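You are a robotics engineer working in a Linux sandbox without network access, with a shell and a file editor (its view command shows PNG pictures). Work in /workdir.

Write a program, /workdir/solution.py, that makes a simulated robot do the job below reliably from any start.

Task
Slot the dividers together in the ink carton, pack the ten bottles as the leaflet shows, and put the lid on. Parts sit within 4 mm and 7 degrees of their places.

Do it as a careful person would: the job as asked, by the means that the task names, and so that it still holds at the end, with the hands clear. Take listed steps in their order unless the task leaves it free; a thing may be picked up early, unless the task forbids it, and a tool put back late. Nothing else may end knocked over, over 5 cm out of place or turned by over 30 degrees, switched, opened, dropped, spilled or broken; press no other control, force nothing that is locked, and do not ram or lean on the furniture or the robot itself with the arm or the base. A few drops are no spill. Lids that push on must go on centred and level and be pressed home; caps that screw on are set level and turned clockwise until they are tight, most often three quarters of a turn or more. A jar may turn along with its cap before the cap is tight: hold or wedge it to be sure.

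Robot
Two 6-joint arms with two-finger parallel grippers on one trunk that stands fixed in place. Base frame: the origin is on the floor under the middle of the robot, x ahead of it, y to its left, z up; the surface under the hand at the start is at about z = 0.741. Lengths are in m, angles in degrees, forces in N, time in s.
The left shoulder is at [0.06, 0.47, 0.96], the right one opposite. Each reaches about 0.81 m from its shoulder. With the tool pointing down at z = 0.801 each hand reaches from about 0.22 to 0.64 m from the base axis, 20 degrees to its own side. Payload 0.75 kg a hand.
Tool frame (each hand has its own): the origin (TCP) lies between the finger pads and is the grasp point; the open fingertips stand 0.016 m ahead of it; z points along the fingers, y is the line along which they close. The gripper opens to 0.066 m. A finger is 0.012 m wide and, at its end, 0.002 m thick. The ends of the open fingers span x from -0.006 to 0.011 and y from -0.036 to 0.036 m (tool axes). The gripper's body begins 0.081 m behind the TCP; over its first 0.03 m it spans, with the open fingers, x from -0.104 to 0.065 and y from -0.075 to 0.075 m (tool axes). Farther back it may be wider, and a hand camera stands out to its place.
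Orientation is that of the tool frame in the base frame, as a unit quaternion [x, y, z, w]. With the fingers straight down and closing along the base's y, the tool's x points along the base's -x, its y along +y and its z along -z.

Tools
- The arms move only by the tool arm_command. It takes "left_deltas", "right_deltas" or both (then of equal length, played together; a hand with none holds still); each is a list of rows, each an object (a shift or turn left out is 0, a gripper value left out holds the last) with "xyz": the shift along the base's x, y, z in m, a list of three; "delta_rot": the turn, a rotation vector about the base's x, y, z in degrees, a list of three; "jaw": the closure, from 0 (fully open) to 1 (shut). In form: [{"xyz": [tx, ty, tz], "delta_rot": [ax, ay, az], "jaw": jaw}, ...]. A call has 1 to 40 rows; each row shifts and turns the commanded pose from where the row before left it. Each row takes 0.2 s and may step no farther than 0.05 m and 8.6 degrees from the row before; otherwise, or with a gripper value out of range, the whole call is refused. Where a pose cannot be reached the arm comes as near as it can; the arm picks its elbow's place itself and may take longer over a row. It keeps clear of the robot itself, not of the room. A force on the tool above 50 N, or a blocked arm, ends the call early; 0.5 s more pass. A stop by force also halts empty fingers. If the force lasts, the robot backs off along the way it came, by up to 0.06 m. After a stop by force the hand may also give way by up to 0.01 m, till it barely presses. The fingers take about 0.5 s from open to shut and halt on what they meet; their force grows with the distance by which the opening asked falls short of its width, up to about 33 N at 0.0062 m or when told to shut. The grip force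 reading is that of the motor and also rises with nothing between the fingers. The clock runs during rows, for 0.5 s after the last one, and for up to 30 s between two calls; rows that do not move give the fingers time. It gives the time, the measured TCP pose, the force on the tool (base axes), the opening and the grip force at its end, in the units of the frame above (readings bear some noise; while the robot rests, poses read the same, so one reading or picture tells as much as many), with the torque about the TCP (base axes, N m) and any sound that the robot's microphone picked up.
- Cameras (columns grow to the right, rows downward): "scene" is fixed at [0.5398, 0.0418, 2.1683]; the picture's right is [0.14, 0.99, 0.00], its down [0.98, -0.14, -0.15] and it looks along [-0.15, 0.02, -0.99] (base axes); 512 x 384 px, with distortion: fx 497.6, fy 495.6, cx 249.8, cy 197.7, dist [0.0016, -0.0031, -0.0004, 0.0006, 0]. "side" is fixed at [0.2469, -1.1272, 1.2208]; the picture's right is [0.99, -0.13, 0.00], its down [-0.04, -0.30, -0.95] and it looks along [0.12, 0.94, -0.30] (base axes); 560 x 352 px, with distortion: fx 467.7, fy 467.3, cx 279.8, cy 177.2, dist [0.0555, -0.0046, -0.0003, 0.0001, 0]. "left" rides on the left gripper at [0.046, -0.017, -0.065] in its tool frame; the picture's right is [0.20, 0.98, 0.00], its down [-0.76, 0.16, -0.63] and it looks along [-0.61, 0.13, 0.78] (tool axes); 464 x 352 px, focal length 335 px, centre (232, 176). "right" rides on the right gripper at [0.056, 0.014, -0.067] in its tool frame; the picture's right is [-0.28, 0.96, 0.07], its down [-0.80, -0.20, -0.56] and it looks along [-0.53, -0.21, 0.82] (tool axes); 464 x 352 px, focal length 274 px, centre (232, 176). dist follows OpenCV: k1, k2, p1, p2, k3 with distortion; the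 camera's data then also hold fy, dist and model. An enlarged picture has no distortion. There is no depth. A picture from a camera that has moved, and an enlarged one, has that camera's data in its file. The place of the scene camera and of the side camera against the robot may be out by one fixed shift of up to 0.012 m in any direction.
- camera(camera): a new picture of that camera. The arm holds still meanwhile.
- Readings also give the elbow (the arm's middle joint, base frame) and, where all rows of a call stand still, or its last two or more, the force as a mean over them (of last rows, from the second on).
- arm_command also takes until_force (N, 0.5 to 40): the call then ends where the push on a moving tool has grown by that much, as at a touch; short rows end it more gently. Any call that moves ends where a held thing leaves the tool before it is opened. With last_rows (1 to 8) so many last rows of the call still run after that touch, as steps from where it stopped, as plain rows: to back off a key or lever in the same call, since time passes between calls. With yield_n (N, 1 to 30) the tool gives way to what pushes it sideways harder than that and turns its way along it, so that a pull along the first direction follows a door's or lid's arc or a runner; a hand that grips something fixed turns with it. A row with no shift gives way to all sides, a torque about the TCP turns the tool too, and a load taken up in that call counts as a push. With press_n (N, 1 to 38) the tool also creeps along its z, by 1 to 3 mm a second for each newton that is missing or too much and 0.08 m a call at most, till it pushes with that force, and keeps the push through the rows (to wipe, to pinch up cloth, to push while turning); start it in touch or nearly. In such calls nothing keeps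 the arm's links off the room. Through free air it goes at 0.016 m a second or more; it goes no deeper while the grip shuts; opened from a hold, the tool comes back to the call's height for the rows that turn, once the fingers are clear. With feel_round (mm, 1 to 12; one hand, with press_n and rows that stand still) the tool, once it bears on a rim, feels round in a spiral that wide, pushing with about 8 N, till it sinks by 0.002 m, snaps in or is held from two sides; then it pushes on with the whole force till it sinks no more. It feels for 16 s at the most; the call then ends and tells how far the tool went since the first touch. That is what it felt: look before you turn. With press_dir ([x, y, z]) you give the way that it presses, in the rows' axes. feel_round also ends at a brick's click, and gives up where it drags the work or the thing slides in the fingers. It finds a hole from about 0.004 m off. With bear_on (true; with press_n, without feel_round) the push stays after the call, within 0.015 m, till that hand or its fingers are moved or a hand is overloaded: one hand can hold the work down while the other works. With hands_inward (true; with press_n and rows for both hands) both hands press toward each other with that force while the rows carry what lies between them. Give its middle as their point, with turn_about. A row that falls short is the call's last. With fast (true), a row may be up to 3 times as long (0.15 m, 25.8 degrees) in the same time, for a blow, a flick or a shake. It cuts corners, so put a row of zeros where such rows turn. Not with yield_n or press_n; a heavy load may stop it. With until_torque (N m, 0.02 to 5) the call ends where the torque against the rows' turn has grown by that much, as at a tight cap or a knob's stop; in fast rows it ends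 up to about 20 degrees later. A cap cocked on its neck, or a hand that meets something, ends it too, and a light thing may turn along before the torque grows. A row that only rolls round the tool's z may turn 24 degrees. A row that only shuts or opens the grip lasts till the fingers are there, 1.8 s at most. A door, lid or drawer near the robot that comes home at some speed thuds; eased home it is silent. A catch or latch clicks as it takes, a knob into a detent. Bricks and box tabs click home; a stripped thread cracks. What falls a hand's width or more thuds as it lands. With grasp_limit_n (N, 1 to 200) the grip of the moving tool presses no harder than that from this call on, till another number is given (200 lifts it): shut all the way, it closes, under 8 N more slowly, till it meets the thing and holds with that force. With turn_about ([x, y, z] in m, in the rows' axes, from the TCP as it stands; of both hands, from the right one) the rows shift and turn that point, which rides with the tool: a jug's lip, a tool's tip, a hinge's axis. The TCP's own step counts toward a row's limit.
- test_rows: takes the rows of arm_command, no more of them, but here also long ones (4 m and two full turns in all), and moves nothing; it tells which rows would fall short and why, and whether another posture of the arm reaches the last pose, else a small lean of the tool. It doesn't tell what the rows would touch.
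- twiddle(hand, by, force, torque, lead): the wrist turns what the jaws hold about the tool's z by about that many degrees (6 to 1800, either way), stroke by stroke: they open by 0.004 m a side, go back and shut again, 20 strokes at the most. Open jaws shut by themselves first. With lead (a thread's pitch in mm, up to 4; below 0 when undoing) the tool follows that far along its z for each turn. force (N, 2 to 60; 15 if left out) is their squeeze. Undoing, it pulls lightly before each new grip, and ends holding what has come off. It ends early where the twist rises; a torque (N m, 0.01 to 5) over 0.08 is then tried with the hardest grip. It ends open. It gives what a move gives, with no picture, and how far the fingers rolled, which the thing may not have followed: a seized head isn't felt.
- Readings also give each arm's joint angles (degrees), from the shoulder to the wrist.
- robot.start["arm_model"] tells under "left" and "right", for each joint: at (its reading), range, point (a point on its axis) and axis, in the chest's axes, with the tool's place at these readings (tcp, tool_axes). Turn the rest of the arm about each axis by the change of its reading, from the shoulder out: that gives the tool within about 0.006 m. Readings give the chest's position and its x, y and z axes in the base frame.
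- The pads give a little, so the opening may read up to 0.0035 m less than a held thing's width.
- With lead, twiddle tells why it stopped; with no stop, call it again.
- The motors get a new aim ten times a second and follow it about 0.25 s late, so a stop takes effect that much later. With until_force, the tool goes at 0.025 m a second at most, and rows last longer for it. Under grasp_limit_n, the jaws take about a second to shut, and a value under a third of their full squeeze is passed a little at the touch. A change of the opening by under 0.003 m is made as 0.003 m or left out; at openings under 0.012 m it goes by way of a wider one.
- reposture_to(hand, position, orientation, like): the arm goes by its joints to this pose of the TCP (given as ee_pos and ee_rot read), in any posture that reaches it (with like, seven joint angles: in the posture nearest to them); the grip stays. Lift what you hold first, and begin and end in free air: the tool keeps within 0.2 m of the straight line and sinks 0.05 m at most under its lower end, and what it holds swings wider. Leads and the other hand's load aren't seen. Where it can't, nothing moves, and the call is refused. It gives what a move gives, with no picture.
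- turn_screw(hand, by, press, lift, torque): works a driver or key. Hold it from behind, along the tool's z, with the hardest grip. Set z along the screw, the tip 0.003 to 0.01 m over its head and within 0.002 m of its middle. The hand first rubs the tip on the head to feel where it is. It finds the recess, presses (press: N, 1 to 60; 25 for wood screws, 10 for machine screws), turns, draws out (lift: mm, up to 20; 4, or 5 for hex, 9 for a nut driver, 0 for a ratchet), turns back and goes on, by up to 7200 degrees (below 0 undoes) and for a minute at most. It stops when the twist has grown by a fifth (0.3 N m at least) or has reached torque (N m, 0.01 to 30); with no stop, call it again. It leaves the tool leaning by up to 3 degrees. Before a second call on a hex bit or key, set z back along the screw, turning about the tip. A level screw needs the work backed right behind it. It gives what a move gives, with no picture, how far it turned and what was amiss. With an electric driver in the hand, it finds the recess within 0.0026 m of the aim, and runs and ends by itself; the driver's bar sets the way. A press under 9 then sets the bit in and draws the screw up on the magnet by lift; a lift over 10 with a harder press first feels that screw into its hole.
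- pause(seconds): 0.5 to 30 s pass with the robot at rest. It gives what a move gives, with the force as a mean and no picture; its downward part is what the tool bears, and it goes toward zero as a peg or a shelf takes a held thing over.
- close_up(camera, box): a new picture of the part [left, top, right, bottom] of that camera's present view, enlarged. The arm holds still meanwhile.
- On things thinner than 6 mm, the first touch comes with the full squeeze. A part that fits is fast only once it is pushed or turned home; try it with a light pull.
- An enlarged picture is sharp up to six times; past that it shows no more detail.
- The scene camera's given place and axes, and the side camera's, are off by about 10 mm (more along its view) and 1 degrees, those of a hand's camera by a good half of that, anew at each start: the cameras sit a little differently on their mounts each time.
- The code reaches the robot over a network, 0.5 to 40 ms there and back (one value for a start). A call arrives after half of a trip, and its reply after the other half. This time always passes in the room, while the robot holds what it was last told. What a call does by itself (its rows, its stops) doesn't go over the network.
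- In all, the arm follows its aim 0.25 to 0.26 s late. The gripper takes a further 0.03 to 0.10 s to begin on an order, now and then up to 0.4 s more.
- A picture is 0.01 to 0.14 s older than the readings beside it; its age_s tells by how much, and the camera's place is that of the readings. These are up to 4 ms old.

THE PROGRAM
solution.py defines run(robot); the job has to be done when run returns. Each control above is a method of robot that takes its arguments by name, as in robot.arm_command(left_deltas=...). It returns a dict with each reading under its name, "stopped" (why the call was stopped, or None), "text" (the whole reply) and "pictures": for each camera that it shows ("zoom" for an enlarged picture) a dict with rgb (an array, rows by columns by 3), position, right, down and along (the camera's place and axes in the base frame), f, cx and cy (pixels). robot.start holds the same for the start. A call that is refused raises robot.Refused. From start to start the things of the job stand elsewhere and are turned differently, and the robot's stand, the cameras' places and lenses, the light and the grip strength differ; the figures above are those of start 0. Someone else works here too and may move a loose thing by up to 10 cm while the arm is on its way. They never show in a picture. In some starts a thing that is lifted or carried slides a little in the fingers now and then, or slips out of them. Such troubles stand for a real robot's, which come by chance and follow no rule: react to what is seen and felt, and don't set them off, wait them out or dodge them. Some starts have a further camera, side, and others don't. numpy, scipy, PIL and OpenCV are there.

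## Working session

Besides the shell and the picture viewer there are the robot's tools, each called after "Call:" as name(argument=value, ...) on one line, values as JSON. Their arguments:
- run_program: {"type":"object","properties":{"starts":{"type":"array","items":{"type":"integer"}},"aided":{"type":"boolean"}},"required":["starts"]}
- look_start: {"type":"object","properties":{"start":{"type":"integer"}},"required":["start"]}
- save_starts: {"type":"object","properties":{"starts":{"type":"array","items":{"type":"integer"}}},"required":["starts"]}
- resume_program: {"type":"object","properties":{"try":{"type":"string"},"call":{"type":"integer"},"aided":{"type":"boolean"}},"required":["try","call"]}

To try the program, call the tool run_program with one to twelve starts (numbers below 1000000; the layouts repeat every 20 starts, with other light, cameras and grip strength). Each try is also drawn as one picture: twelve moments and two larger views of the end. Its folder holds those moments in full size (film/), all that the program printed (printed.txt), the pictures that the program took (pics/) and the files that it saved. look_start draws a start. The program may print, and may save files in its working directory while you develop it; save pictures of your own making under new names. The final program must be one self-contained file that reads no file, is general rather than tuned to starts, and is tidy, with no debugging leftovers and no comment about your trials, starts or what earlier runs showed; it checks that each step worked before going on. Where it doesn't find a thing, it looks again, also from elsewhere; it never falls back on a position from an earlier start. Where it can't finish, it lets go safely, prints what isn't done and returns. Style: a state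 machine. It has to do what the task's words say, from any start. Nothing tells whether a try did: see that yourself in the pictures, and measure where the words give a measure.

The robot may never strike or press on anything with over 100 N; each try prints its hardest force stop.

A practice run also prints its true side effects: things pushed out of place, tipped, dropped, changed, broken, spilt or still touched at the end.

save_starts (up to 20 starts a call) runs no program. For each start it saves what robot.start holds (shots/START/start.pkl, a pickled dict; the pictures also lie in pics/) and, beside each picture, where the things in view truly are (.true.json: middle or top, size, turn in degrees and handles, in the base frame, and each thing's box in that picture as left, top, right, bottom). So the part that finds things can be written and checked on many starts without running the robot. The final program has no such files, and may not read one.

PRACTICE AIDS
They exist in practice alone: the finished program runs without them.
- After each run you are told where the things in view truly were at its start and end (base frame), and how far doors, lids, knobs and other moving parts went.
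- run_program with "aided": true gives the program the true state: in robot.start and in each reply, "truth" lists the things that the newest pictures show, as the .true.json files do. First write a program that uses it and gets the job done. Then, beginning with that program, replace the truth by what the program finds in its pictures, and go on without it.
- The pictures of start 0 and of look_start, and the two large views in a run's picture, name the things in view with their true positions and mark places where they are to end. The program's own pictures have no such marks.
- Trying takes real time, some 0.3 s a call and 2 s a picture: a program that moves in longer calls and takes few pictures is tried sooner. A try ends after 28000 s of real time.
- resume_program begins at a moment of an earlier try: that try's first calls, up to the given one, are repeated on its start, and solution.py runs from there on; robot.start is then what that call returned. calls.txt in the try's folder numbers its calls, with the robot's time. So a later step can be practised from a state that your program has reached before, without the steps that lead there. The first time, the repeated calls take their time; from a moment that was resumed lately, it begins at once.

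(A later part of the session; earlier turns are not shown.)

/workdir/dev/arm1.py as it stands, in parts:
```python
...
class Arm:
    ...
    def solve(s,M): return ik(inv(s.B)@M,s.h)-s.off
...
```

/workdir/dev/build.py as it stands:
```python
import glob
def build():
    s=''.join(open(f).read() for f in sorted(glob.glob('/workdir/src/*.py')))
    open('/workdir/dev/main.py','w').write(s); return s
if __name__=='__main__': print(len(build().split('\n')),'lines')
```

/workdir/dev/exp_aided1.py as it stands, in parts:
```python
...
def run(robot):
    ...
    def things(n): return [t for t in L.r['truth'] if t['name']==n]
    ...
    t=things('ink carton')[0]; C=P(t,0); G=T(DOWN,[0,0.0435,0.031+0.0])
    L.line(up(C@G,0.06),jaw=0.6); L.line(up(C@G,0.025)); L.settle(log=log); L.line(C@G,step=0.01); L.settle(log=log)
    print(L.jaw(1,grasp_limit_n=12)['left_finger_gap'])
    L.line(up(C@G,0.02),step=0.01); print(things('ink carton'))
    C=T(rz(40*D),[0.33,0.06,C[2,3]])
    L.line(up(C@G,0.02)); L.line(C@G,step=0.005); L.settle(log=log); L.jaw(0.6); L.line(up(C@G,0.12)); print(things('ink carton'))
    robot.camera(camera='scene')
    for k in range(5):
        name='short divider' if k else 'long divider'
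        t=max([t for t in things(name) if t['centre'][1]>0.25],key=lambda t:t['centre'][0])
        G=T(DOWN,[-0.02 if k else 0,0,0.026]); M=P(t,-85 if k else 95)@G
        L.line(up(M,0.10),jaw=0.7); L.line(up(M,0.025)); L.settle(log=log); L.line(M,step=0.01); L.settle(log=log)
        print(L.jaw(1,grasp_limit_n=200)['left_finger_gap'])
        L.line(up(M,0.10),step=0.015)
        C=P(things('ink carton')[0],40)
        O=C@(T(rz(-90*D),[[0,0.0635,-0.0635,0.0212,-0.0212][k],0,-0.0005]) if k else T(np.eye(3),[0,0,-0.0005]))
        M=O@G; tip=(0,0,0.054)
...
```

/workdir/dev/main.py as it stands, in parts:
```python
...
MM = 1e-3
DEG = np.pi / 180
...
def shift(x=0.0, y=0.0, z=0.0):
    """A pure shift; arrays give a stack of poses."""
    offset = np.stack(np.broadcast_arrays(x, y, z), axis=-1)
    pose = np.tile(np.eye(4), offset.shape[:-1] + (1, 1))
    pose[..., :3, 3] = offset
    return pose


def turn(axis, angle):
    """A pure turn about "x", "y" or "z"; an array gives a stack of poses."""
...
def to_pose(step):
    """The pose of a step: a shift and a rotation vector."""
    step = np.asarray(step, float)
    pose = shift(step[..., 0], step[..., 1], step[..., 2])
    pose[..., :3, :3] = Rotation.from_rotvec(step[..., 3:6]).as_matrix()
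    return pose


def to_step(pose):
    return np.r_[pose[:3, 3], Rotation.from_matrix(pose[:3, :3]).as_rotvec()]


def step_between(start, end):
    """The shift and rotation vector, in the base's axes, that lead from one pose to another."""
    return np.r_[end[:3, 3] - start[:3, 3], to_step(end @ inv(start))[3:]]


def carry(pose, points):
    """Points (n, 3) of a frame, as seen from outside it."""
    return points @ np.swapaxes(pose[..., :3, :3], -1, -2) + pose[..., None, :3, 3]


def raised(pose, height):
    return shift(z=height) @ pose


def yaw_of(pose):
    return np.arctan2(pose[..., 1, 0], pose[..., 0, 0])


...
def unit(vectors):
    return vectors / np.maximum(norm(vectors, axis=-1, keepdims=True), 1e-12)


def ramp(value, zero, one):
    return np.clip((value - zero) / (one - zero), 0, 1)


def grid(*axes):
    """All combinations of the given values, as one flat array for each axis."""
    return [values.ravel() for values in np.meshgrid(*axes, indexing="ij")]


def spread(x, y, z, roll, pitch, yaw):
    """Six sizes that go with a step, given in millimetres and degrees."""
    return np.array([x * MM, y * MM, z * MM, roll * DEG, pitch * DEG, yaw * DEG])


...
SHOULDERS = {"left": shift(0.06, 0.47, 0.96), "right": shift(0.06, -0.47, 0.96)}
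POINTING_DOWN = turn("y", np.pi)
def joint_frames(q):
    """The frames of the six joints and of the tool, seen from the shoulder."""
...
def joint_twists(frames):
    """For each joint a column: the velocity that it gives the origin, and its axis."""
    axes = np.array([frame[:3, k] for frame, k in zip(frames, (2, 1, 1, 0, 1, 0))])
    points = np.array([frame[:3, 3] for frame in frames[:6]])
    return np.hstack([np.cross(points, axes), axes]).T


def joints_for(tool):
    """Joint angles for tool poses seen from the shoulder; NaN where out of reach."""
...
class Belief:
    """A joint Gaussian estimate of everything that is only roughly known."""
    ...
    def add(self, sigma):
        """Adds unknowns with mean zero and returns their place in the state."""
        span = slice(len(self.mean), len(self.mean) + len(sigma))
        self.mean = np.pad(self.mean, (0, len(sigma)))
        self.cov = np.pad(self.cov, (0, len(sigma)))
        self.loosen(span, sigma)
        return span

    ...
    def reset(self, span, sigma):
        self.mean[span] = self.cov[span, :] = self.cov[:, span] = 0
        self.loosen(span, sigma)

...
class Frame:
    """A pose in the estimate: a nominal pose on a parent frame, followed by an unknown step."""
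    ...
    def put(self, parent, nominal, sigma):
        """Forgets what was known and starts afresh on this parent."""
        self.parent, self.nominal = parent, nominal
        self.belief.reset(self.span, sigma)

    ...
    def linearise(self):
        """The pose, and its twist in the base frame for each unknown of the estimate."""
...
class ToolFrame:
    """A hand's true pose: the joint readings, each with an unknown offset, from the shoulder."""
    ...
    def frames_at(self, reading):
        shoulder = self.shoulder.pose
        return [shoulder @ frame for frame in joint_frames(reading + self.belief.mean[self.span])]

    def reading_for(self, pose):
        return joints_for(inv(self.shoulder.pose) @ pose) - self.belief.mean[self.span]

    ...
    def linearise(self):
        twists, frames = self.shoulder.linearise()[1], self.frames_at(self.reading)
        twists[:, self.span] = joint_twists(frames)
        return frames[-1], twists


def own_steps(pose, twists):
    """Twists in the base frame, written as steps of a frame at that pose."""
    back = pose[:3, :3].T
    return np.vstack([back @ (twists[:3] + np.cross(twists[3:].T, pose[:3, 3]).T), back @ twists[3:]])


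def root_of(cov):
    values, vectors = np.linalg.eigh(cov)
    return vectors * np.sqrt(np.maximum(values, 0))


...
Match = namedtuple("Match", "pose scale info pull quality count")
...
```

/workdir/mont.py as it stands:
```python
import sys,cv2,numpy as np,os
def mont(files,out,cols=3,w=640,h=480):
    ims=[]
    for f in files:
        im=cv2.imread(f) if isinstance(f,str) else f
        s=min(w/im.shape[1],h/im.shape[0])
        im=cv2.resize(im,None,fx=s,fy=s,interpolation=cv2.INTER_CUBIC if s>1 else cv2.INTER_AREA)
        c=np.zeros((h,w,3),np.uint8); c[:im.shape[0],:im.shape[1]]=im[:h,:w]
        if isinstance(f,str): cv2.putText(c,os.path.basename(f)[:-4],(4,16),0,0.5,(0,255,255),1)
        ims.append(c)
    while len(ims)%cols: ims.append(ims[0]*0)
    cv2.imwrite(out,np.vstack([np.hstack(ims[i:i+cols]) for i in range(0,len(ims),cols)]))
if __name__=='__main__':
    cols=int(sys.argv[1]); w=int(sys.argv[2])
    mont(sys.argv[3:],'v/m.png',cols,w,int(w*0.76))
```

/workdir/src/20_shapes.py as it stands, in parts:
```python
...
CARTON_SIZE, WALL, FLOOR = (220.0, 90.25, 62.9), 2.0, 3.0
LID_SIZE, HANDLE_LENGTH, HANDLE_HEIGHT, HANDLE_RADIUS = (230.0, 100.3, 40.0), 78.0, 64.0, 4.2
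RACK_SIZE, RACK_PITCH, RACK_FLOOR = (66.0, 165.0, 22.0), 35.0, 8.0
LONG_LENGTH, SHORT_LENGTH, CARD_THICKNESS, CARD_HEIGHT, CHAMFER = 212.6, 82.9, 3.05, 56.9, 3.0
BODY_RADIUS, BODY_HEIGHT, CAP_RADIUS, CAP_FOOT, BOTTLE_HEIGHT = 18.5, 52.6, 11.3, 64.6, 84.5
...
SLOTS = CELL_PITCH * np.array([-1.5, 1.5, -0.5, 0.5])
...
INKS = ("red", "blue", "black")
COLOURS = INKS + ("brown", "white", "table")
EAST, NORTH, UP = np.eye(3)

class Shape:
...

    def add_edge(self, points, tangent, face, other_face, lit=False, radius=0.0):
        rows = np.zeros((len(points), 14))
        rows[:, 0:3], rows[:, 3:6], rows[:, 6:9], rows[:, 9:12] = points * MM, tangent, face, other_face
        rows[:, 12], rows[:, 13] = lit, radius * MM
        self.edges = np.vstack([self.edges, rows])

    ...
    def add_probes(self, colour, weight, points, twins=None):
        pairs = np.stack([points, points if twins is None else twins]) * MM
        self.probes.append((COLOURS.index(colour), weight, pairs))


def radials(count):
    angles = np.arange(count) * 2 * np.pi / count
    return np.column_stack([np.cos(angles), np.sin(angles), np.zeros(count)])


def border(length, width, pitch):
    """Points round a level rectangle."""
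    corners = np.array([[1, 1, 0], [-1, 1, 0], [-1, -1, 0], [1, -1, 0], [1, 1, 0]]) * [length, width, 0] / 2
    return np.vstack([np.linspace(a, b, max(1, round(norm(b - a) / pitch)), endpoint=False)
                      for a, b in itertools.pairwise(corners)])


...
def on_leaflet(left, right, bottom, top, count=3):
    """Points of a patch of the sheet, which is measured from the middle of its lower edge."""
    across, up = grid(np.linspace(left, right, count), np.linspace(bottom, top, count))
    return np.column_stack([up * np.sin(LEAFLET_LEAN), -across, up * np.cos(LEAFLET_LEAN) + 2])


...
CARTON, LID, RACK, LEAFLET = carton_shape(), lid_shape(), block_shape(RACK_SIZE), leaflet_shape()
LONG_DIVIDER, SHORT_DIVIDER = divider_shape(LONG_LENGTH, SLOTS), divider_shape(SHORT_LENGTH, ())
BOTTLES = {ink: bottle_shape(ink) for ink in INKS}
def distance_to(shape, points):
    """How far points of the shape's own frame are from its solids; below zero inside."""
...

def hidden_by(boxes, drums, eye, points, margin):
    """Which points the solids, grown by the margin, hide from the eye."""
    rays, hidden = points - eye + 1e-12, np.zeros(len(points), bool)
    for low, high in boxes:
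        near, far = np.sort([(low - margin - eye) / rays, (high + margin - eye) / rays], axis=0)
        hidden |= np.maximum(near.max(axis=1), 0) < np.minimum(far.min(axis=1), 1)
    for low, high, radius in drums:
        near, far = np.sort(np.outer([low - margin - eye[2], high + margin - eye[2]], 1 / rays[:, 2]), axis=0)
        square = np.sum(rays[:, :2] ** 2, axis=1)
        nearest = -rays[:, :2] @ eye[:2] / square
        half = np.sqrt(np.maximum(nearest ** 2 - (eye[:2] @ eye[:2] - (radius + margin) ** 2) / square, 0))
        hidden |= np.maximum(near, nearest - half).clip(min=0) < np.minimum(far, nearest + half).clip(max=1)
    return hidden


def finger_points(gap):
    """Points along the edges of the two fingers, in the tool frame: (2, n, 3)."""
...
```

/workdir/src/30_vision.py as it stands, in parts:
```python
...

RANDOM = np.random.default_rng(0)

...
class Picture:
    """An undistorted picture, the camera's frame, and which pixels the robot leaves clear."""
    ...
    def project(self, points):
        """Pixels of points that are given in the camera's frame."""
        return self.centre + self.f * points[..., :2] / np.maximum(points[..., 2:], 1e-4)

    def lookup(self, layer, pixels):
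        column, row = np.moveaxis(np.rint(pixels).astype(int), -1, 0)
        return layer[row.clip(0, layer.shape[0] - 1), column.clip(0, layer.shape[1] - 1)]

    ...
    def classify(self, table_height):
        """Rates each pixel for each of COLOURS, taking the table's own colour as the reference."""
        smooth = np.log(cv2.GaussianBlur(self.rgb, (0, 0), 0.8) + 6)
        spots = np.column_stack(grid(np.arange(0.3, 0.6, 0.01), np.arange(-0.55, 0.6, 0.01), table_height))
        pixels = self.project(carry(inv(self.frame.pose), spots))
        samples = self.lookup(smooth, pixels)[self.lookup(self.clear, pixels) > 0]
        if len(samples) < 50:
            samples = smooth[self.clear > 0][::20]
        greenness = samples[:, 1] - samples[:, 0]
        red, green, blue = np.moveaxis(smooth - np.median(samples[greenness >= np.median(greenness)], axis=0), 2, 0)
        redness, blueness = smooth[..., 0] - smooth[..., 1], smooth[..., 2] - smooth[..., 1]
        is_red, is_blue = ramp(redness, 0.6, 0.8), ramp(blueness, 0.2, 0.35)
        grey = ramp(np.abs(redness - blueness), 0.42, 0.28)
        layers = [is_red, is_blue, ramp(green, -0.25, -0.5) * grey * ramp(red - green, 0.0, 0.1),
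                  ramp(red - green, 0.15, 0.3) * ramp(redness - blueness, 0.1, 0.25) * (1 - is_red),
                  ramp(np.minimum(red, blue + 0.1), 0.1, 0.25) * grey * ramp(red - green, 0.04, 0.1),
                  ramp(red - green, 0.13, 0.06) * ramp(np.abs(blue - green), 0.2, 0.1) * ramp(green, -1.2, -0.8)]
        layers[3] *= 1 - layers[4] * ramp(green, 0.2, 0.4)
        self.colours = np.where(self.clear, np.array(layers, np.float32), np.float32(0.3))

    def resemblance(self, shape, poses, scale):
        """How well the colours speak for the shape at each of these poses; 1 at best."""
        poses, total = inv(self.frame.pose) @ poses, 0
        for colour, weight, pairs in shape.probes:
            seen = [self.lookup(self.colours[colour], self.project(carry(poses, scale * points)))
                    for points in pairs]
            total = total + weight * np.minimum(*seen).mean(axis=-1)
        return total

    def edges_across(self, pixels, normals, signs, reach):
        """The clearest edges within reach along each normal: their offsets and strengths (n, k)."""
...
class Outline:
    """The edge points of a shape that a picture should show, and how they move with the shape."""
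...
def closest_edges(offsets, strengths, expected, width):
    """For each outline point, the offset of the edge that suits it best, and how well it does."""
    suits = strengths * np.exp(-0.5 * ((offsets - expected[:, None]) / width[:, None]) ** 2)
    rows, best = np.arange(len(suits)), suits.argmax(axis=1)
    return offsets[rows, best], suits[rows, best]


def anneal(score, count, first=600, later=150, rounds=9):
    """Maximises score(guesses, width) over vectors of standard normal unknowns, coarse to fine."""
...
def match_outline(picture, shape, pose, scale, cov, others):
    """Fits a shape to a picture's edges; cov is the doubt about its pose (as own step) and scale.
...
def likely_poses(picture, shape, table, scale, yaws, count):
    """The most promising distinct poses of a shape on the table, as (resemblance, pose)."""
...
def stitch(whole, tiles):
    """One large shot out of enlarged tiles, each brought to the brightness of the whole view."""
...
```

```bash
cd /workdir && python3 - <<'E'
import re
s=open('src/30_vision.py').read()
a=s.index("        is_red, is_blue ="); b=s.index("    def resemblance")
s=s[:a]+'''        warmth = redness - blueness
        grey = ramp(np.abs(warmth), 0.42, 0.28)
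        rating = {
            "red": ramp(redness, 0.6, 0.8),
            "blue": ramp(blueness, 0.2, 0.35) * ramp(warmth, -0.25, -0.45),
            "black": grey * ramp(red - green, 0.0, 0.1) * np.maximum(ramp(green, -0.25, -0.5),
                                                                     ramp(self.rgb[..., 1], 105, 85)),
            "white": grey * ramp(red - green, 0.04, 0.1) * ramp(np.minimum(red, blue + 0.1), 0.1, 0.25),
            "table": (ramp(red - green, 0.13, 0.06) * ramp(np.abs(blue - green), 0.2, 0.1)
                      * ramp(green, -1.2, -0.8))}
        rating["brown"] = (ramp(red - green, 0.15, 0.3) * ramp(warmth, 0.1, 0.25) * (1 - rating["red"])
                           * (1 - rating["white"] * ramp(green, 0.2, 0.4)))
        self.colours = {name: np.where(self.clear, layer, 0.3).astype(np.float32)
                        for name, layer in rating.items()}

'''+s[b:]
open('src/30_vision.py','w').write(s)
s=open('src/20_shapes.py').read()
s=s.replace("COLOURS.index(colour)","colour").replace('COLOURS = INKS + ("brown", "white", "table")\n','').replace("22.0), 35.0, 8.0","22.0), 35.3, 7.8")
open('src/20_shapes.py','w').write(s)
E
sed -i 's/for each of COLOURS, taking/for each colour of the job, taking/' src/30_vision.py
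cat > src/40_world.py <<'E'


# ----------------------------------------------------------------------------------- the world

KNOWN = spread(0.01, 0.01, 0.01, 0.01, 0.01, 0.01)
SPOTTED = spread(5, 5, 0.1, 0.02, 0.02, 2.5)
IN_RACK = spread(10, 0.5, 0.3, 0.5, 0.2, 0.4)


class Thing:
    """A thing of the job. Its frame rides with the table, the rack, the carton or a hand."""

    def __init__(self, world, name, shape):
        self.name, self.shape = name, shape
        self.frame = Frame(world.belief, world.table, np.eye(4), KNOWN)
        self.found = False
        self.seat = None

    @property
    def pose(self):
        return self.frame.pose


class World:
    """Finds the things in pictures and keeps their estimate up to date."""

    def __init__(self):
        self.belief = Belief()
        self.size_span = self.belief.add([0.03])
        self.table = Frame(self.belief, None, shift(z=0.741), spread(0, 0, 8, 0, 0, 0))
        self.table_edge = None
        self.leaflet, self.carton = Thing(self, "leaflet", LEAFLET), Thing(self, "carton", CARTON)
        self.lid, self.rack = Thing(self, "lid", LID), Thing(self, "rack", RACK)
        self.long_divider = Thing(self, "long divider", LONG_DIVIDER)
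        self.short_dividers = [Thing(self, "short divider", SHORT_DIVIDER) for _ in SLOTS]
        self.dividers = [self.long_divider] + self.short_dividers
        self.bottles = [Thing(self, "bottle", None) for _ in range(10)]
        self.things = [self.carton, self.lid, self.rack] + self.dividers + self.bottles + [self.leaflet]

    @property
    def scale(self):
        return 0.985 + self.belief.mean[self.size_span][0]

    def sized(self, x=0.0, y=0.0, z=0.0):
        """A shift that is given in the shapes' millimetres."""
        return shift(*(np.multiply(value, MM * self.scale) for value in (x, y, z)))

    def solids(self, *apart_from):
        return [(thing.shape, thing.pose) for thing in self.things if thing.found and thing not in apart_from]

    def riders(self, frame):
        return [thing for thing in self.things if thing.found and thing.frame.parent is frame]

    # Following things that have been found.

    def relation(self, picture, frame):
        """The Jacobian of a frame's own step against the camera, and of the parts' scale."""
        pose, twists = frame.linearise()
        jacobian = np.zeros((7, len(self.belief.mean)))
        jacobian[:6] = own_steps(pose, twists - picture.frame.linearise()[1])
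        jacobian[6, self.size_span] = 1
        return jacobian

    def match(self, picture, thing):
        jacobian = self.relation(picture, thing.frame)
        return match_outline(picture, thing.shape, thing.pose, self.scale,
                             jacobian @ self.belief.cov @ jacobian.T, self.solids(thing))

    def absorb(self, picture, thing, match):
        seen = inv(picture.frame.pose) @ match.pose

        def model():
            miss = to_step(inv(picture.frame.pose @ seen) @ thing.pose)
            return np.r_[miss, self.scale - match.scale], self.relation(picture, thing.frame)

        self.belief.absorb(model, match.info, match.pull)

    def measure(self, picture, thing):
        """True if the thing is where it is thought to be, False if not, None if out of sight."""
        match = self.match(picture, thing)
        if match is None:
            return None
        if match.quality >= GOOD_MATCH:
            self.absorb(picture, thing, match)
        return bool(match.quality >= GOOD_MATCH)

    def align(self, picture):
        """Brings a camera that may be several degrees off into line, by the things' colours."""
        picture.classify(self.table.pose[2, 3])
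        camera, twists = picture.frame.linearise()
        jacobian = own_steps(camera, twists)
        root, solids = root_of(jacobian @ self.belief.cov @ jacobian.T), self.solids()

        def score(guesses, _):
            undo = camera @ inv(to_pose(guesses @ root.T)) @ inv(camera)
            return sum(picture.resemblance(shape, undo @ pose, self.scale) * (1 if len(shape.drums) else 3)
                       for shape, pose in solids) - 0.02 * np.sum(guesses ** 2, axis=1)

        best = camera @ to_pose(root @ anneal(score, 6, 2500, 200, 12))

        def model():
            pose, twists = picture.frame.linearise()
            return to_step(inv(best) @ pose), own_steps(pose, twists)

        moves = [own_steps(shift(x, y, 0.3), np.eye(6))[:2] for x, y, _ in 0.08 * radials(3)]
        self.belief.absorb(model, sum(move.T @ move for move in moves) / (6 * MM) ** 2, np.zeros(6))

    # Finding things.

    def is_taken(self, pose, *apart_from):
        """Whether something that has been found already stands at this place."""
        return any(distance_to(shape, (inv(other) @ raised(pose, 2 * MM))[:3, 3] / self.scale) < 8 * MM
                   for shape, other in self.solids(*apart_from))

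    def settle_on(self, picture, thing, choices, parent, sigma):
        """Takes the best of several (resemblance, pose) for a thing, if its edges bear it out."""
        tried = []
        for resemblance, pose in choices:
            thing.frame.put(parent, inv(parent.pose) @ pose, sigma)
            match = self.match(picture, thing)
            if match and match.quality >= GOOD_MATCH and resemblance >= GOOD_RESEMBLANCE:
                tried.append((resemblance + match.quality, pose, match))
        if tried:
            _, pose, match = max(tried, key=lambda entry: entry[0])
            thing.frame.put(parent, inv(parent.pose) @ pose, 3 * sigma if parent is self.table else sigma)
            self.absorb(picture, thing, match)
            thing.found = True

    def search(self, picture):
        """Looks through a picture for all things that have not been found."""
        picture.classify(self.table.pose[2, 3])
        if not self.leaflet.found:
            for resemblance, pose in likely_poses(picture, LEAFLET, self.table.pose, 1.0,
                                                  np.arange(-48, 49, 8) * DEG, 3)[:1]:
                self.leaflet.frame.put(self.table, inv(self.table.pose) @ pose, KNOWN)
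                self.leaflet.found = resemblance >= GOOD_RESEMBLANCE
        for thing in (self.carton, self.lid, self.rack):
            if not thing.found:
                choices = likely_poses(picture, thing.shape, self.table.pose, self.scale,
                                       yaw_of(thing.pose) + np.arange(-85, 90, 10) * DEG, 8)
                self.settle_on(picture, thing, [choice for choice in choices[:5] if not
                                                self.is_taken(choice[1], *self.riders(thing.frame))],
                               self.table, SPOTTED)
        if self.rack.found:
            self.search_rack(picture)
        self.search_bottles(picture)

    def search_rack(self, picture):
        for divider in self.dividers:
            if not divider.found:
                slots = self.rack.pose @ self.sized(0, RACK_PITCH * np.arange(-2, 3), RACK_FLOOR)
                free = [(1, slot) for slot in slots if all(
                    abs((inv(slot) @ other.pose)[1, 3]) > 0.01 for other in self.riders(self.rack.frame))]
                self.settle_on(picture, divider, free, self.rack.frame, IN_RACK)

    def search_bottles(self, picture):
        missing = [bottle for bottle in self.bottles if not bottle.found]
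        choices = [(resemblance, inv(picture.frame.pose) @ pose, ink) for ink in INKS if missing
                   for resemblance, pose in likely_poses(picture, BOTTLES[ink], self.table.pose, self.scale,
                                                         np.zeros(1), 10)]
        for resemblance, seen, ink in sorted(choices, key=lambda choice: -choice[0]):
            pose = picture.frame.pose @ seen
            pose = shift(pose[0, 3], pose[1, 3]) @ self.table.pose
            if missing and not self.is_taken(pose):
                bottle = missing[-1]
                bottle.name, bottle.shape = f"{ink} bottle", BOTTLES[ink]
                self.settle_on(picture, bottle, [(resemblance, pose)], self.table, SPOTTED)
                if bottle.found:
                    missing.pop()

    def trace_table(self, picture):
        """Notes how far the table's top reaches."""
        x, y = np.meshgrid(np.arange(0.1, 0.8, 0.004), np.arange(-0.7, 0.7, 0.004))
        spots = carry(inv(picture.frame.pose) @ self.table.pose, np.stack([x, y, 0 * x], axis=-1))
        bare = (picture.lookup(picture.colours["table"], picture.project(spots)) > 0.6).astype(np.uint8)
        labels = cv2.connectedComponents(cv2.morphologyEx(bare, cv2.MORPH_OPEN, np.ones((7, 7))))[1]
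        largest = labels == 1 + np.bincount(labels.ravel(), minlength=2)[1:].argmax()
        if largest.any():
            self.table_edge = cv2.convexHull(np.column_stack([x[largest], y[largest]]).astype(np.float32))[:, 0]

    def inside_table(self, points):
        """How far inside the table's edge the points lie."""
        inward = unit(np.roll(self.table_edge, -1, axis=0) - self.table_edge)[:, ::-1] * [-1, 1]
        return np.min(points[..., :2] @ inward.T - np.sum(inward * self.table_edge, axis=1), axis=-1)

    def read_leaflet(self, picture):
        """The inks of the leaflet's three bottle steps in their order, or None if not legible."""
        patches = ((122, 157, 232, 264), (-172, -148, 136, 170), (-51, -12, 129, 166))
        shown = np.zeros((3, 3))
        for step, patch in enumerate(patches):
            pixels = picture.project(carry(inv(picture.frame.pose) @ self.leaflet.pose, on_leaflet(*patch, 20)))
            clear = picture.lookup(picture.clear, pixels)
            shown[step] = [np.mean(picture.lookup(picture.colours[ink], pixels) * clear) for ink in INKS]
        ranked = sorted((-shown[range(3), order].sum(), order) for order in itertools.permutations(range(3)))
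        return [INKS[k] for k in ranked[0][1]] if ranked[1][0] - ranked[0][0] > 0.12 else None
E
sed -i 's/^RANDOM = np.random.default_rng(0)/RANDOM = np.random.default_rng(0)\nGOOD_MATCH, GOOD_RESEMBLANCE = 0.3, 0.35/' src/30_vision.py
cat > dev/dbg.py <<'E'
import sys; sys.path[:0]=['/workdir/dev','/workdir']
import main
from main import *
def overlay(w,p,things=None,k=2,crop=None):
    im=cv2.resize(p.rgb.clip(0,255).astype('u1')[...,::-1].copy(),None,fx=k,fy=k,interpolation=cv2.INTER_CUBIC)
    for c in cv2.findContours(p.clear,cv2.RETR_LIST,cv2.CHAIN_APPROX_SIMPLE)[0]: cv2.polylines(im,[(c*k).astype('i4')],True,(255,0,255))
    allp=[]
    for t in things or [t for t in w.things if t.found and t.shape is not LEAFLET]:
        o=Outline(p,t.shape,t.pose,w.scale,w.solids(t))
        if not len(o.pixels): continue
        off,st=p.edges_across(o.pixels,o.normals,o.signs,5); f,s=closest_edges(off,st,np.zeros(len(off)),2*np.hypot(.35,.15e-3*o.per_metre))
        for q,g in zip(o.pixels,s):
            u,v=((q+.5)*k).astype(int); im[max(v,0):v+1,max(u,0):u+1]=(0,255,0) if g>0.35 else (255,255,0) if g>0.12 else (255,0,255)
        allp.append(o.pixels)
    if crop and allp:
        a=np.vstack(allp)*k; lo=np.maximum(a.min(0)-crop,0).astype(int); hi=(a.max(0)+crop).astype(int); im=im[lo[1]:hi[1],lo[0]:hi[0]]
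    return im
def compare(w,truth,rigid=True):
    A=[];B=[];N=[]
    for t in w.things:
        c=[u for u in truth if u['name'].split()[-1]==t.name.split()[-1] and ('divider' not in t.name or u['name']==t.name)]
        if not t.found or not c: continue
        h={'carton':CARTON_SIZE[2],'divider':CARD_HEIGHT,'bottle':BOTTLE_HEIGHT}[t.name.split()[-1]]
        p=(t.pose@w.sized(z=h/2))[:3,3]; u=min(c,key=lambda u:norm(u['centre']-p)); A.append(p);B.append(u['centre']);N.append(t.name)
    A=np.array(A);B=np.array(B)
    if rigid:
        R=Rotation.align_vectors(B-B.mean(0),A-A.mean(0))[0]; A=R.apply(A-A.mean(0))+B.mean(0)
    return N,(A-B)*1000
E
cat > dev/t_detect.py <<'E'
import sys,pickle,glob,time; sys.path[:0]=['/workdir/dev','/workdir']
import build; build.build()
from dbg import *
from mont import mont
ims=[];log=[]
so=World.settle_on; mm=World.match
def m2(s,p,t):
    m=mm(s,p,t); log.append(m.quality if m else 0); return m
def s2(s,p,t,ch,*a):
    log.clear(); so(s,p,t,ch,*a); print(t.name[:3]+('' if t.found else '!'),'/'.join('%d,%d'%(c[0]*100,q*100) if c[0]!=1 else '%d'%(q*100) for c,q in list(zip(ch,log))[:5 if 'long' in t.name else 2]),end=' ')
World.settle_on=s2; World.match=m2
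for d in sorted(glob.glob('/workdir/runs/010_*')):
    s=pickle.load(open(d+'/survey.pkl','rb')); F=s['full']
    w=World(); C=np.eye(4); C[:3]=np.array([F['right'],F['down'],F['along'],F['position']]).T; C=to_pose(to_step(C))
    t=time.time(); p=Picture(stitch(F,s['tiles']),Frame(w.belief,None,C,spread(12,12,20,1,1,1))); w.search(p); w.trace_table(p)
    N,E=compare(w,s['truth'])
    print('\n==',d[-3:],'%.1fs'%(time.time()-t),[t.name for t in w.things if not t.found],'max err',norm(E,axis=1).max().round(1),'L',round(w.scale*220,1),[u['size'][0] for u in s['truth'] if 'carton' in u['name']],w.read_leaflet(p),round(p.resemblance(LEAFLET,w.leaflet.pose,1),2))
    ims.append(overlay(w,p,[w.rack]+w.dividers,2,10))
mont(ims,'/workdir/v/m.png',4,480,440)
E
python3 dev/t_detect.py
```

```text
car 86,81/86,81 lid 95,80/32,20 rac 80,51 lon 27/30/18/20/68 sho 88/82 sho 81/82 sho 82/83 sho 82 red 89 red 92 red 95 blu 84 blu 95 blu 87 blu 81 red 82,83 bla 80,89 bla 80,88 
== 100 4.1s [] max err 13.4 L 212.7 [0.221] None 0.04
car 75/65,66 lid 89,86/29,32 rac 82,44/79,44 lon! 26/21/21/22/20 sho 57/46 sho 28/46 sho 27/45 sho 28/80 red 87 red 88 red 90 red 89 blu 86 blu 86 blu 90 blu 99,89 bla 96,81 bla 95,84 
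== 101 3.8s ['long divider'] max err 21.9 L 221.7 [0.212] None 0.34
car 91,76/72,33 lid 85/17,29 rac 73,49 lon 19/16/21/19/73 sho 79/83 sho 79/82 sho 80/78 sho 78 red 88 red 88 red 90 red 89 blu 88 blu 93 blu 94 blu 89 bla 96,88 bla 94,87 
== 102 3.7s [] max err 30.0 L 214.1 [0.224] None 0.05
car 81/65,81 lid 95,82/95,82 rac 91,42 lon 72/15/16/18/19 sho 72/40 sho 72/82 sho 83/82 sho 83 red 88 red 86 red 90 red 89 blu 88 blu 88 blu 86 blu 90 bla 95,88 bla 87,82 
== 103 3.9s [] max err 35.4 L 207.2 [0.217] None -0.07
car 80/80 lid 83/69,83 rac 74,32 lon! 26/17/13/13/16 sho 46/32 sho 34/31 sho 36/32 sho 32/35 red 81 red 83 blu 83 blu 87 blu 86 blu 79 red 99,82 bla 97,83 bla 86,79 red 85,84 
== 105 4.3s ['long divider'] max err 53.6 L 211.1 [0.22] None -0.01
car 75/74,74 lid 80/99,80 rac 89,52 lon 76/14/15/25/26 sho 78/77 sho 81/77 sho 81/78 sho 78 red 87 red 85 red 85 red 80 blu 89 blu 84 blu 87 blu 88 bla 80 bla 86 
== 108 3.7s [] max err 15.0 L 211.1 [0.222] None 0.0
car 77/85,45 lid 85/65,84 rac 89,53/77,53 lon 62/19/15/12/27 sho 33/23 sho 33/81 sho 85/86 sho 82 red 88 red 87 red 90 red 88 blu 89 blu 87 blu 96 blu 93 bla 93,80 bla 92,86 
== 109 4.3s [] max err 20.7 L 202.7 [0.213] None 0.01
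car 87,79/86,79 lid 83/50,83 rac 88,44 lon 25/20/21/19/69 sho 87/85 sho 84/83 sho 84/84 sho 84 red 87 red 87 red 87 red 87 blu 89 blu 85 blu 90 blu 90 bla 99,85 bla 92,88 
== 111 4.0s [] max err 20.2 L 201.7 [0.209] None -0.0
car 96,81/86,42 lid 87/88 rac 89,51/88,51 lon 23/22/21/21/85 sho 79/74 sho 73/68 sho 73/69 sho 70 red 94 red 94 red 89 blu 87 blu 93 blu 88 blu 93 bla 67,86 bla! 60,28 red 54,41 bla 53,85 
== 114 3.8s ['leaflet'] max err 20.8 L 215.2 [0.212] None 0.19
car 99,77/69,42 lid 87/32,26 rac 87,43 lon 70/28/20/25/23 sho 82/81 sho 83/81 sho 82/83 sho 83 red 86 red 87 red 85 red 89 blu 88 blu 88 blu 88 blu 87 bla 87,81 bla 77,83 
== 116 4.4s [] max err 50.1 L 204.9 [0.21] None 0.08
car 76/93,76 lid 86/34,26 rac 87,45 lon! 29/18/18/21/22 sho 37/45 sho 37/48 sho 37/45 sho 37/37 red 87 red 85 red 84 red 84 blu 87 blu 88 blu 89 blu 82 bla 99,82 bla 99,85 
== 117 4.2s ['long divider'] max err 36.7 L 222.2 [0.209] None 0.36
car 94,80/81,40 lid 99,86/99,86 rac 85,40/72,40 lon 74/19/12/21/23 sho 69/76 sho 69/76 sho 78/77 sho 77 red 76 red 83 red 85 red 83 blu 85 blu 87 blu 83 blu 99,85 bla 98,84 bla 95,86 
== 119 3.8s [] max err 62.2 L 205.6 [0.214] None -0.12
```

```bash
cd /workdir && python3 - <<'E'
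import pickle
s=pickle.load(open('shots/0/start.pkl','rb'))
for h in ('left','right'):
    m=s['arm_model'][h]; print([(j['at'],j['range']) for j in (m['joints'] if 'joints' in m else m)])
E
cat > src/50_arm.py <<'E'


# ------------------------------------------------------------------------------------- the arms

JOINT_SIGNS = {"left": np.array([-1, 1, 1, -1, 1, -1]), "right": np.ones(6)}
LOWEST_JOINTS = np.array([-110, -70, 38, -100, 20, -165]) * DEG
HIGHEST_JOINTS = np.array([110, 68, 150, 100, 112, 165]) * DEG
FULL_GAP = 0.066
TOOL_PLAY = spread(0.12, 0.12, 0.12, 0.04, 0.04, 0.04)


class Setback(Exception):
    """A step did not go as planned."""


def camera_pose(shot):
    pose = np.eye(4)
    pose[:3] = np.column_stack([shot["right"], shot["down"], shot["along"], shot["position"]])
    return to_pose(to_step(pose))


class Arm:
    """One arm with its hand and camera. Poses that go in or out are true ones, not readings."""

    def __init__(self, robot, world, side):
        self.robot, self.world, self.side = robot, world, side
        belief = world.belief
        self.joints = ToolFrame(belief, Frame(belief, None, SHOULDERS[side], spread(10, 4, 1.5, 0.4, 0.4, 0)))
        self.tool = Frame(belief, self.joints, np.eye(4), TOOL_PLAY)
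        self.take_readings(robot.start)
        self.command = SHOULDERS[side] @ joint_frames(self.joints.reading)[-1]
        self.camera = Frame(belief, self.tool, inv(self.command) @ camera_pose(robot.start["pictures"][side]),
                            spread(5, 5, 8, 0.7, 0.7, 0.7))
        self.command[:3, :3] = POINTING_DOWN[:3, :3]
        self.aim = joints_for(inv(SHOULDERS[side]) @ self.command)
        self.heading = np.zeros(6)
        self.slack = np.array([0.09, 0.72, 0.36, 0.13, 0.22, 0.13]) * DEG

    @property
    def pose(self):
        return self.tool.pose

    def take_readings(self, reply):
        angles = np.delete(reply[f"{self.side}_joint angles"], 2) * DEG * JOINT_SIGNS[self.side]
        tool = joint_frames(angles)[-1]
        tool[:3, 3] = reply[f"{self.side}_ee_pos"] - SHOULDERS[self.side][:3, 3]
        self.joints.reading, self.gap = joints_for(tool), reply[f"{self.side}_finger_gap"]
        self.world.belief.reset(self.tool.span, TOOL_PLAY)

    # What the arm can do.

    def strain(self, poses):
        """A cost that grows toward the joints' limits, and is infinite beyond them."""
        q = self.joints.reading_for(poses)
        room = np.minimum(q - LOWEST_JOINTS, HIGHEST_JOINTS - q)
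        return np.where(np.all(room > 0, axis=-1), np.sum(ramp(room, 20 * DEG, 0) ** 2, axis=-1), np.inf)

    def bearing(self, poses):
        """The direction of places as seen from the shoulder."""
        way = poses[..., :2, 3] - SHOULDERS[self.side][:2, 3]
        return np.arctan2(way[..., 1], way[..., 0])

    def body(self, gap):
        """The hand as balls in the tool frame: their centres and radii."""
        fingers = finger_points(gap).reshape(-1, 3)
        balls = [(x, y, -93, 15) for x in (-12, 12) for y in range(-64, 65, 16)]
        balls += [(-10, 0, -125, 35), (0, 0, -160, 35), (0, 0, -200, 40),
                  (-60, 0, -125, 22), (-85, 0, -118, 29), (-100, 0, -110, 28)]
        balls = np.vstack([np.multiply(balls, MM), np.r_[(self.camera.nominal @ shift(z=-0.012))[:3, 3], 0.02]])
        return np.vstack([fingers, balls[:, :3]]), np.r_[np.zeros(len(fingers)), balls[:, 3]]

    def clearance(self, poses, gap, solids):
        """The least distance from the hand, at each of these poses, to the table and the solids."""
        centres, radii = self.body(gap)
        points = carry(poses, centres)
        height = points[..., 2] - self.world.table.pose[2, 3]
        return np.min(np.minimum(height, self.world.distance(points, solids)) - radii, axis=-1)

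    def hulls(self):
        """Convex parts of the arm, for what they hide from a camera."""
        frames, cube = self.joints.frames_at(self.joints.reading), np.column_stack(grid(*[(-1, 1)] * 3))
        parts = [np.vstack([carry(a, 0.04 * cube), carry(b, 0.04 * cube)])
                 for a, b in itertools.pairwise([frames[1], frames[2], frames[3], self.pose @ shift(z=-0.13)])]
        for middle, half in (((0, 0, -93), (30, 77, 14)), ((-75, 0, -115), (43, 24, 28))):
            parts.append(carry(self.pose, (middle + cube * half) * MM))
        return parts + [carry(self.camera.pose @ shift(z=-0.012), 0.014 * cube)]

    def fingers(self):
        return [carry(self.pose, finger) for finger in finger_points(self.gap)]

    # Moving.

    def drive(self, aims, gap=None, rest=0, **options):
        """Sends joint aims as rows. Each joint is led by the slack that its friction takes up."""
        rows = []
        for aim in aims:
            self.heading = np.where(np.abs(aim - self.aim) > 0.03 * DEG, np.sign(aim - self.aim), self.heading)
            command = SHOULDERS[self.side] @ joint_frames(aim + self.heading * self.slack)[-1]
            step = step_between(self.command, command)
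            parts = 1 + int(max(norm(step[:3]) / 0.049, norm(step[3:]) / (8.5 * DEG)))
            rows += [{"xyz": (step[:3] / parts).tolist(), "delta_rot": (step[3:] / parts / DEG).tolist()}] * parts
            self.aim, self.command = aim, command
        rows += [{}] * rest
        if gap is not None:
            rows[0] = dict(rows[0], jaw=float(np.clip(1 - gap / FULL_GAP, 0, 1)))
        for first in range(0, len(rows), 40):
            reply = self.robot.arm_command(**{f"{self.side}_deltas": rows[first:first + 40]}, **options)
            self.take_readings(reply)
            trouble = reply["stopped"] or next((key for key in reply if "out of reach" in key), None)
            if trouble:
                self.aim, self.heading = self.joints.reading, np.zeros(6)
                self.command = SHOULDERS[self.side] @ joint_frames(self.aim)[-1]
                raise Setback(f"the {self.side} arm stopped: {trouble}")

    def readings_along(self, start, end, pace):
        step = step_between(start, end)
        count = 1 + int(max(norm(step[:3]) / pace, norm(step[3:]) / (6 * DEG)))
        parts = np.outer(np.arange(1, count + 1) / count, step)
        poses = to_pose(parts) @ start
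        poses[:, :3, 3] = start[:3, 3] + parts[:, :3]
        return self.joints.reading_for(poses)

    def follow(self, readings, **options):
        if np.isnan(readings).any():
            raise Setback(f"a pose is out of the {self.side} arm's reach")
        self.drive(readings + self.aim - self.joints.reading, **options)

    def go(self, goal, pace=0.025, **options):
        """Goes in a straight line; pace is the length of a row."""
        self.follow(self.readings_along(self.pose, goal, pace), **options)

    def settle(self, goal, tip=np.zeros(3), tolerance=0.6 * MM, tries=5):
        """Nudges a point of the tool frame to where it is at the goal, at the height that it has.

        The shoulder, which has by far the most friction, stays as it is.
        """
        allowed = np.r_[tolerance, tolerance, spread(0, 0, 1.2, 0.8, 0.8, 0.4)[2:]]
        reluctance = np.diag((np.array([1.5, 0.01, 1, 1.5, 1.5, 2]) * DEG) ** -2.0)
        for _ in range(tries):
            miss = step_between(self.pose @ shift(*tip), goal @ shift(*tip)) * [1, 1, 0, 1, 1, 1]
            if norm(miss[:2]) > 0.02:
                raise Setback(f"the {self.side} arm is held back")
            if np.all(np.abs(miss) < allowed * [1, 1, 1, 1.5, 1.5, 1]):
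                return
            twists = joint_twists(self.joints.frames_at(self.joints.reading))
            jacobian = own_steps(shift(*carry(self.pose, tip)[0]), twists) / allowed[:, None]
            nudge = np.linalg.solve(jacobian.T @ jacobian + reluctance, jacobian.T @ (miss / allowed))
            self.drive([self.aim + 0.8 * nudge])

    def travel(self, goal, room=0.015, **options):
        """Goes to a pose in free air, over whatever stands between."""
        start, held = self.pose, self.world.riders(self.tool)
        solids, routes = self.world.solids(*held), []
        for rise, inward in itertools.product((0, 0.02, 0.04, 0.07, 0.11), (0, 25 * DEG)):
            level = max(start[2, 3], goal[2, 3]) + rise
            ends = [raised(end, min(level - end[2, 3], 2 * rise)) for end in (start, goal)]
            up, down = self.readings_along(start, ends[0], 0.03), self.readings_along(ends[1], goal, 0.03)
            swing = self.joints.reading_for(ends[1]) - up[-1]
            if np.isnan(np.vstack([up, swing, down])).any():
                continue
            count = 2 + int(np.max((np.abs(swing) + 2 * inward) / (np.array([4, 4, 6, 6, 6, 7]) * DEG)))
            share = np.arange(1, count + 1)[:, None] / count
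            across = up[-1] + share * swing + np.sin(np.pi * share) * inward * np.array([0, -0.8, 1, 0, -0.2, 0])
            poses = self.joints.frames_at(across)[-1]
            clearance = self.clearance(poses, FULL_GAP, solids).min()
            for thing in held:
                skin = carry(poses @ thing.frame.local, self.world.scale * skin_of(thing.shape))
                clearance = min(clearance, self.world.distance(skin, solids).min())
            routes.append((clearance, np.vstack([up, across, down]) if rise else across))
            if clearance >= room:
                break
        clearance, readings = max(routes, key=lambda route: route[0], default=(0, None))
        if clearance <= 2 * MM:
            raise Setback(f"the {self.side} arm has no free way")
        self.follow(readings, **options)

    def park(self):
        """Goes to the robot's side, clear of the other arm and of the scene camera's view."""
        side = np.sign(SHOULDERS[self.side][1, 3])
        goal = shift(0.22, 0.68 * side, 1.03) @ turn("z", 0.9 * side) @ POINTING_DOWN
        if norm(step_between(self.pose, goal)[:3]) > 0.06:
            self.travel(goal, room=0.04)

    def set_gap(self, gap, force=200):
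        self.drive([self.aim], gap=gap, rest=1, grasp_limit_n=force)

    def viewpoint(self, place, distance=0.2, tilt=0.0, swerve=0.0, roll=0.0):
        """A pose from which the camera sees a place past the fingers, as near to the wish as may be."""
        farther, tilts, share = grid((0, 0.04, 0.08, 0.14, 0.22), np.arange(-20, 61, 10) * DEG, (1, 0.6, 0.2))
        poses = (shift(*place[:3, 3]) @ turn("z", self.bearing(place)) @ turn("y", -tilts)
                 @ turn("x", swerve * share) @ POINTING_DOWN @ turn("z", roll * share)
                 @ shift(0.36 * (distance + farther) - 0.03, 0, -distance - farther))
        cost = (self.strain(poses) + 8 * farther + 2 * np.abs(tilts - tilt) + 2 * (1 - share)
                + np.where(self.clearance(poses, FULL_GAP, self.world.solids()) > 0.05, 0, np.inf))
        return poses[cost.argmin()] if np.isfinite(cost.min()) else None
E
python3 - <<'E'
s=open('/workdir/src/20_shapes.py').read()
s=s.replace('''def hidden_by(''','''def skin_of(shape):
    """Points round the top and the foot of a shape's solids."""
    rims = [border(*(high - low)[:2], 0.008) + np.r_[(low + high)[:2] / 2, z]
            for low, high in shape.boxes for z in (low[2], high[2])]
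    return np.vstack(rims + [drum[2] * radials(12) + z * UP for drum in shape.drums for z in drum[:2]])


def hidden_by(''')
open('/workdir/src/20_shapes.py','w').write(s)
s=open('/workdir/src/40_world.py').read()
s=s.replace('''    def riders(''','''    def distance(self, points, solids, far=0.1):
        """How far points are from the nearest of the solids, up to a limit."""
        nearest = np.full(points.shape[:-1], far)
        for shape, pose in solids:
            near = np.hypot(points[..., 0] - pose[0, 3], points[..., 1] - pose[1, 3]) < shape.extent + far
            if near.any():
                inside = carry(inv(pose), points[near]) / self.scale
                nearest[near] = np.minimum(nearest[near], self.scale * distance_to(shape, inside))
        return nearest

    def riders(''')
s=s.replace('''                self.leaflet.frame.put(self.table, inv(self.table.pose) @ pose, KNOWN)
''','''                self.leaflet.frame.put(self.table, inv(self.table.pose) @ pose, ANYWHERE)
                self.absorb(picture, self.leaflet, Match(pose, self.scale, np.diag([1e5, 1e5, 0, 0, 0, 1e4, 0]),
                                                         np.zeros(7), resemblance, 0))
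''')
s=s.replace("3 * sigma if parent","ANYWHERE if parent").replace("IN_RACK =","ANYWHERE = spread(200, 200, 0.1, 0.02, 0.02, 30)\nIN_RACK =")
open('/workdir/src/40_world.py','w').write(s)
s=open('/workdir/src/20_shapes.py').read()
s=s.replace('''    def add_edge(''','''    @property
    def extent(self):
        """No solid part is farther than this from the origin."""
        return max([norm(np.maximum(-low, high)) for low, high in self.boxes]
                   + [norm(drum[1:]) for drum in self.drums])

    def add_edge(''')
open('/workdir/src/20_shapes.py','w').write(s)
E
cat > solution.py <<'E'
import sys,pickle; sys.path.insert(0,'/workdir/dev')
from main import *
def run(robot):
    w=World(); L,R=Arm(robot,w,'left'),Arm(robot,w,'right')
    w.rack.found=False
    L.park(); R.park()
    z=lambda cam,box: robot.close_up(camera=cam,box=box)
    r=z('scene',[0,0,512,384]); whole=r['pictures']['zoom']
    tiles=[z('scene',[i*168,j*126,i*168+176,j*126+132])['pictures']['zoom'] for j in range(3) for i in range(3)]
    big=stitch(whole,tiles); sc=Frame(w.belief,None,camera_pose(whole),spread(1,1,1,.1,.1,.1))
    w.search(Picture(big,sc))
    views=[]
    near=sorted([b for b in w.bottles if b.found],key=lambda b:-b.pose[1,3])
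    plan={L:[w.carton,w.rack,w.rack,w.lid,w.lid,w.lid,w.carton,w.carton,w.carton,w.rack,w.carton],R:[near[5],near[8],near[8],near[6],near[6],near[4],near[3],near[3],w.carton,near[5],near[7]]}
    wish=[(0.24,10,0,0),(0.16,0,0,80),(0.16,20,20,-80),(0.16,20,-20,0),(0.14,35,0,100),(0.14,20,20,-60),(0.16,10,-20,-100),(0.14,35,20,60),(0.12,10,0,0),(0.12,30,-20,150),(0.12,45,0,-150)]
    for A in (L,R):
        for t,(d,ti,sw,ro) in zip(plan[A],wish):
            g=A.viewpoint(raised(t.pose,0.05),d,ti*DEG,sw*DEG,ro*DEG)
            if g is None: print('no view',t.name); continue
            A.travel(g,room=0.045,rest=1)
            views.append((A.side,robot.camera(camera=A.side)['pictures'][A.side],A.gap,False))
            views.append((A.side,z(A.side,[116,0,348,176])['pictures']['zoom'],A.gap,True))
        A.park()
    big['rgb']=big['rgb'].clip(0,255).astype('u1')
    pickle.dump(dict(start=robot.start,big=big,whole=whole,views=views,truth=r['truth']),open('cal.pkl','wb'))
E
python3 dev/build.py
```

```text
1093 linesTraceback (most recent call last):
  File "<stdin>", line 4, in <module>
TypeError: string indices must be integers, not 'str'
```

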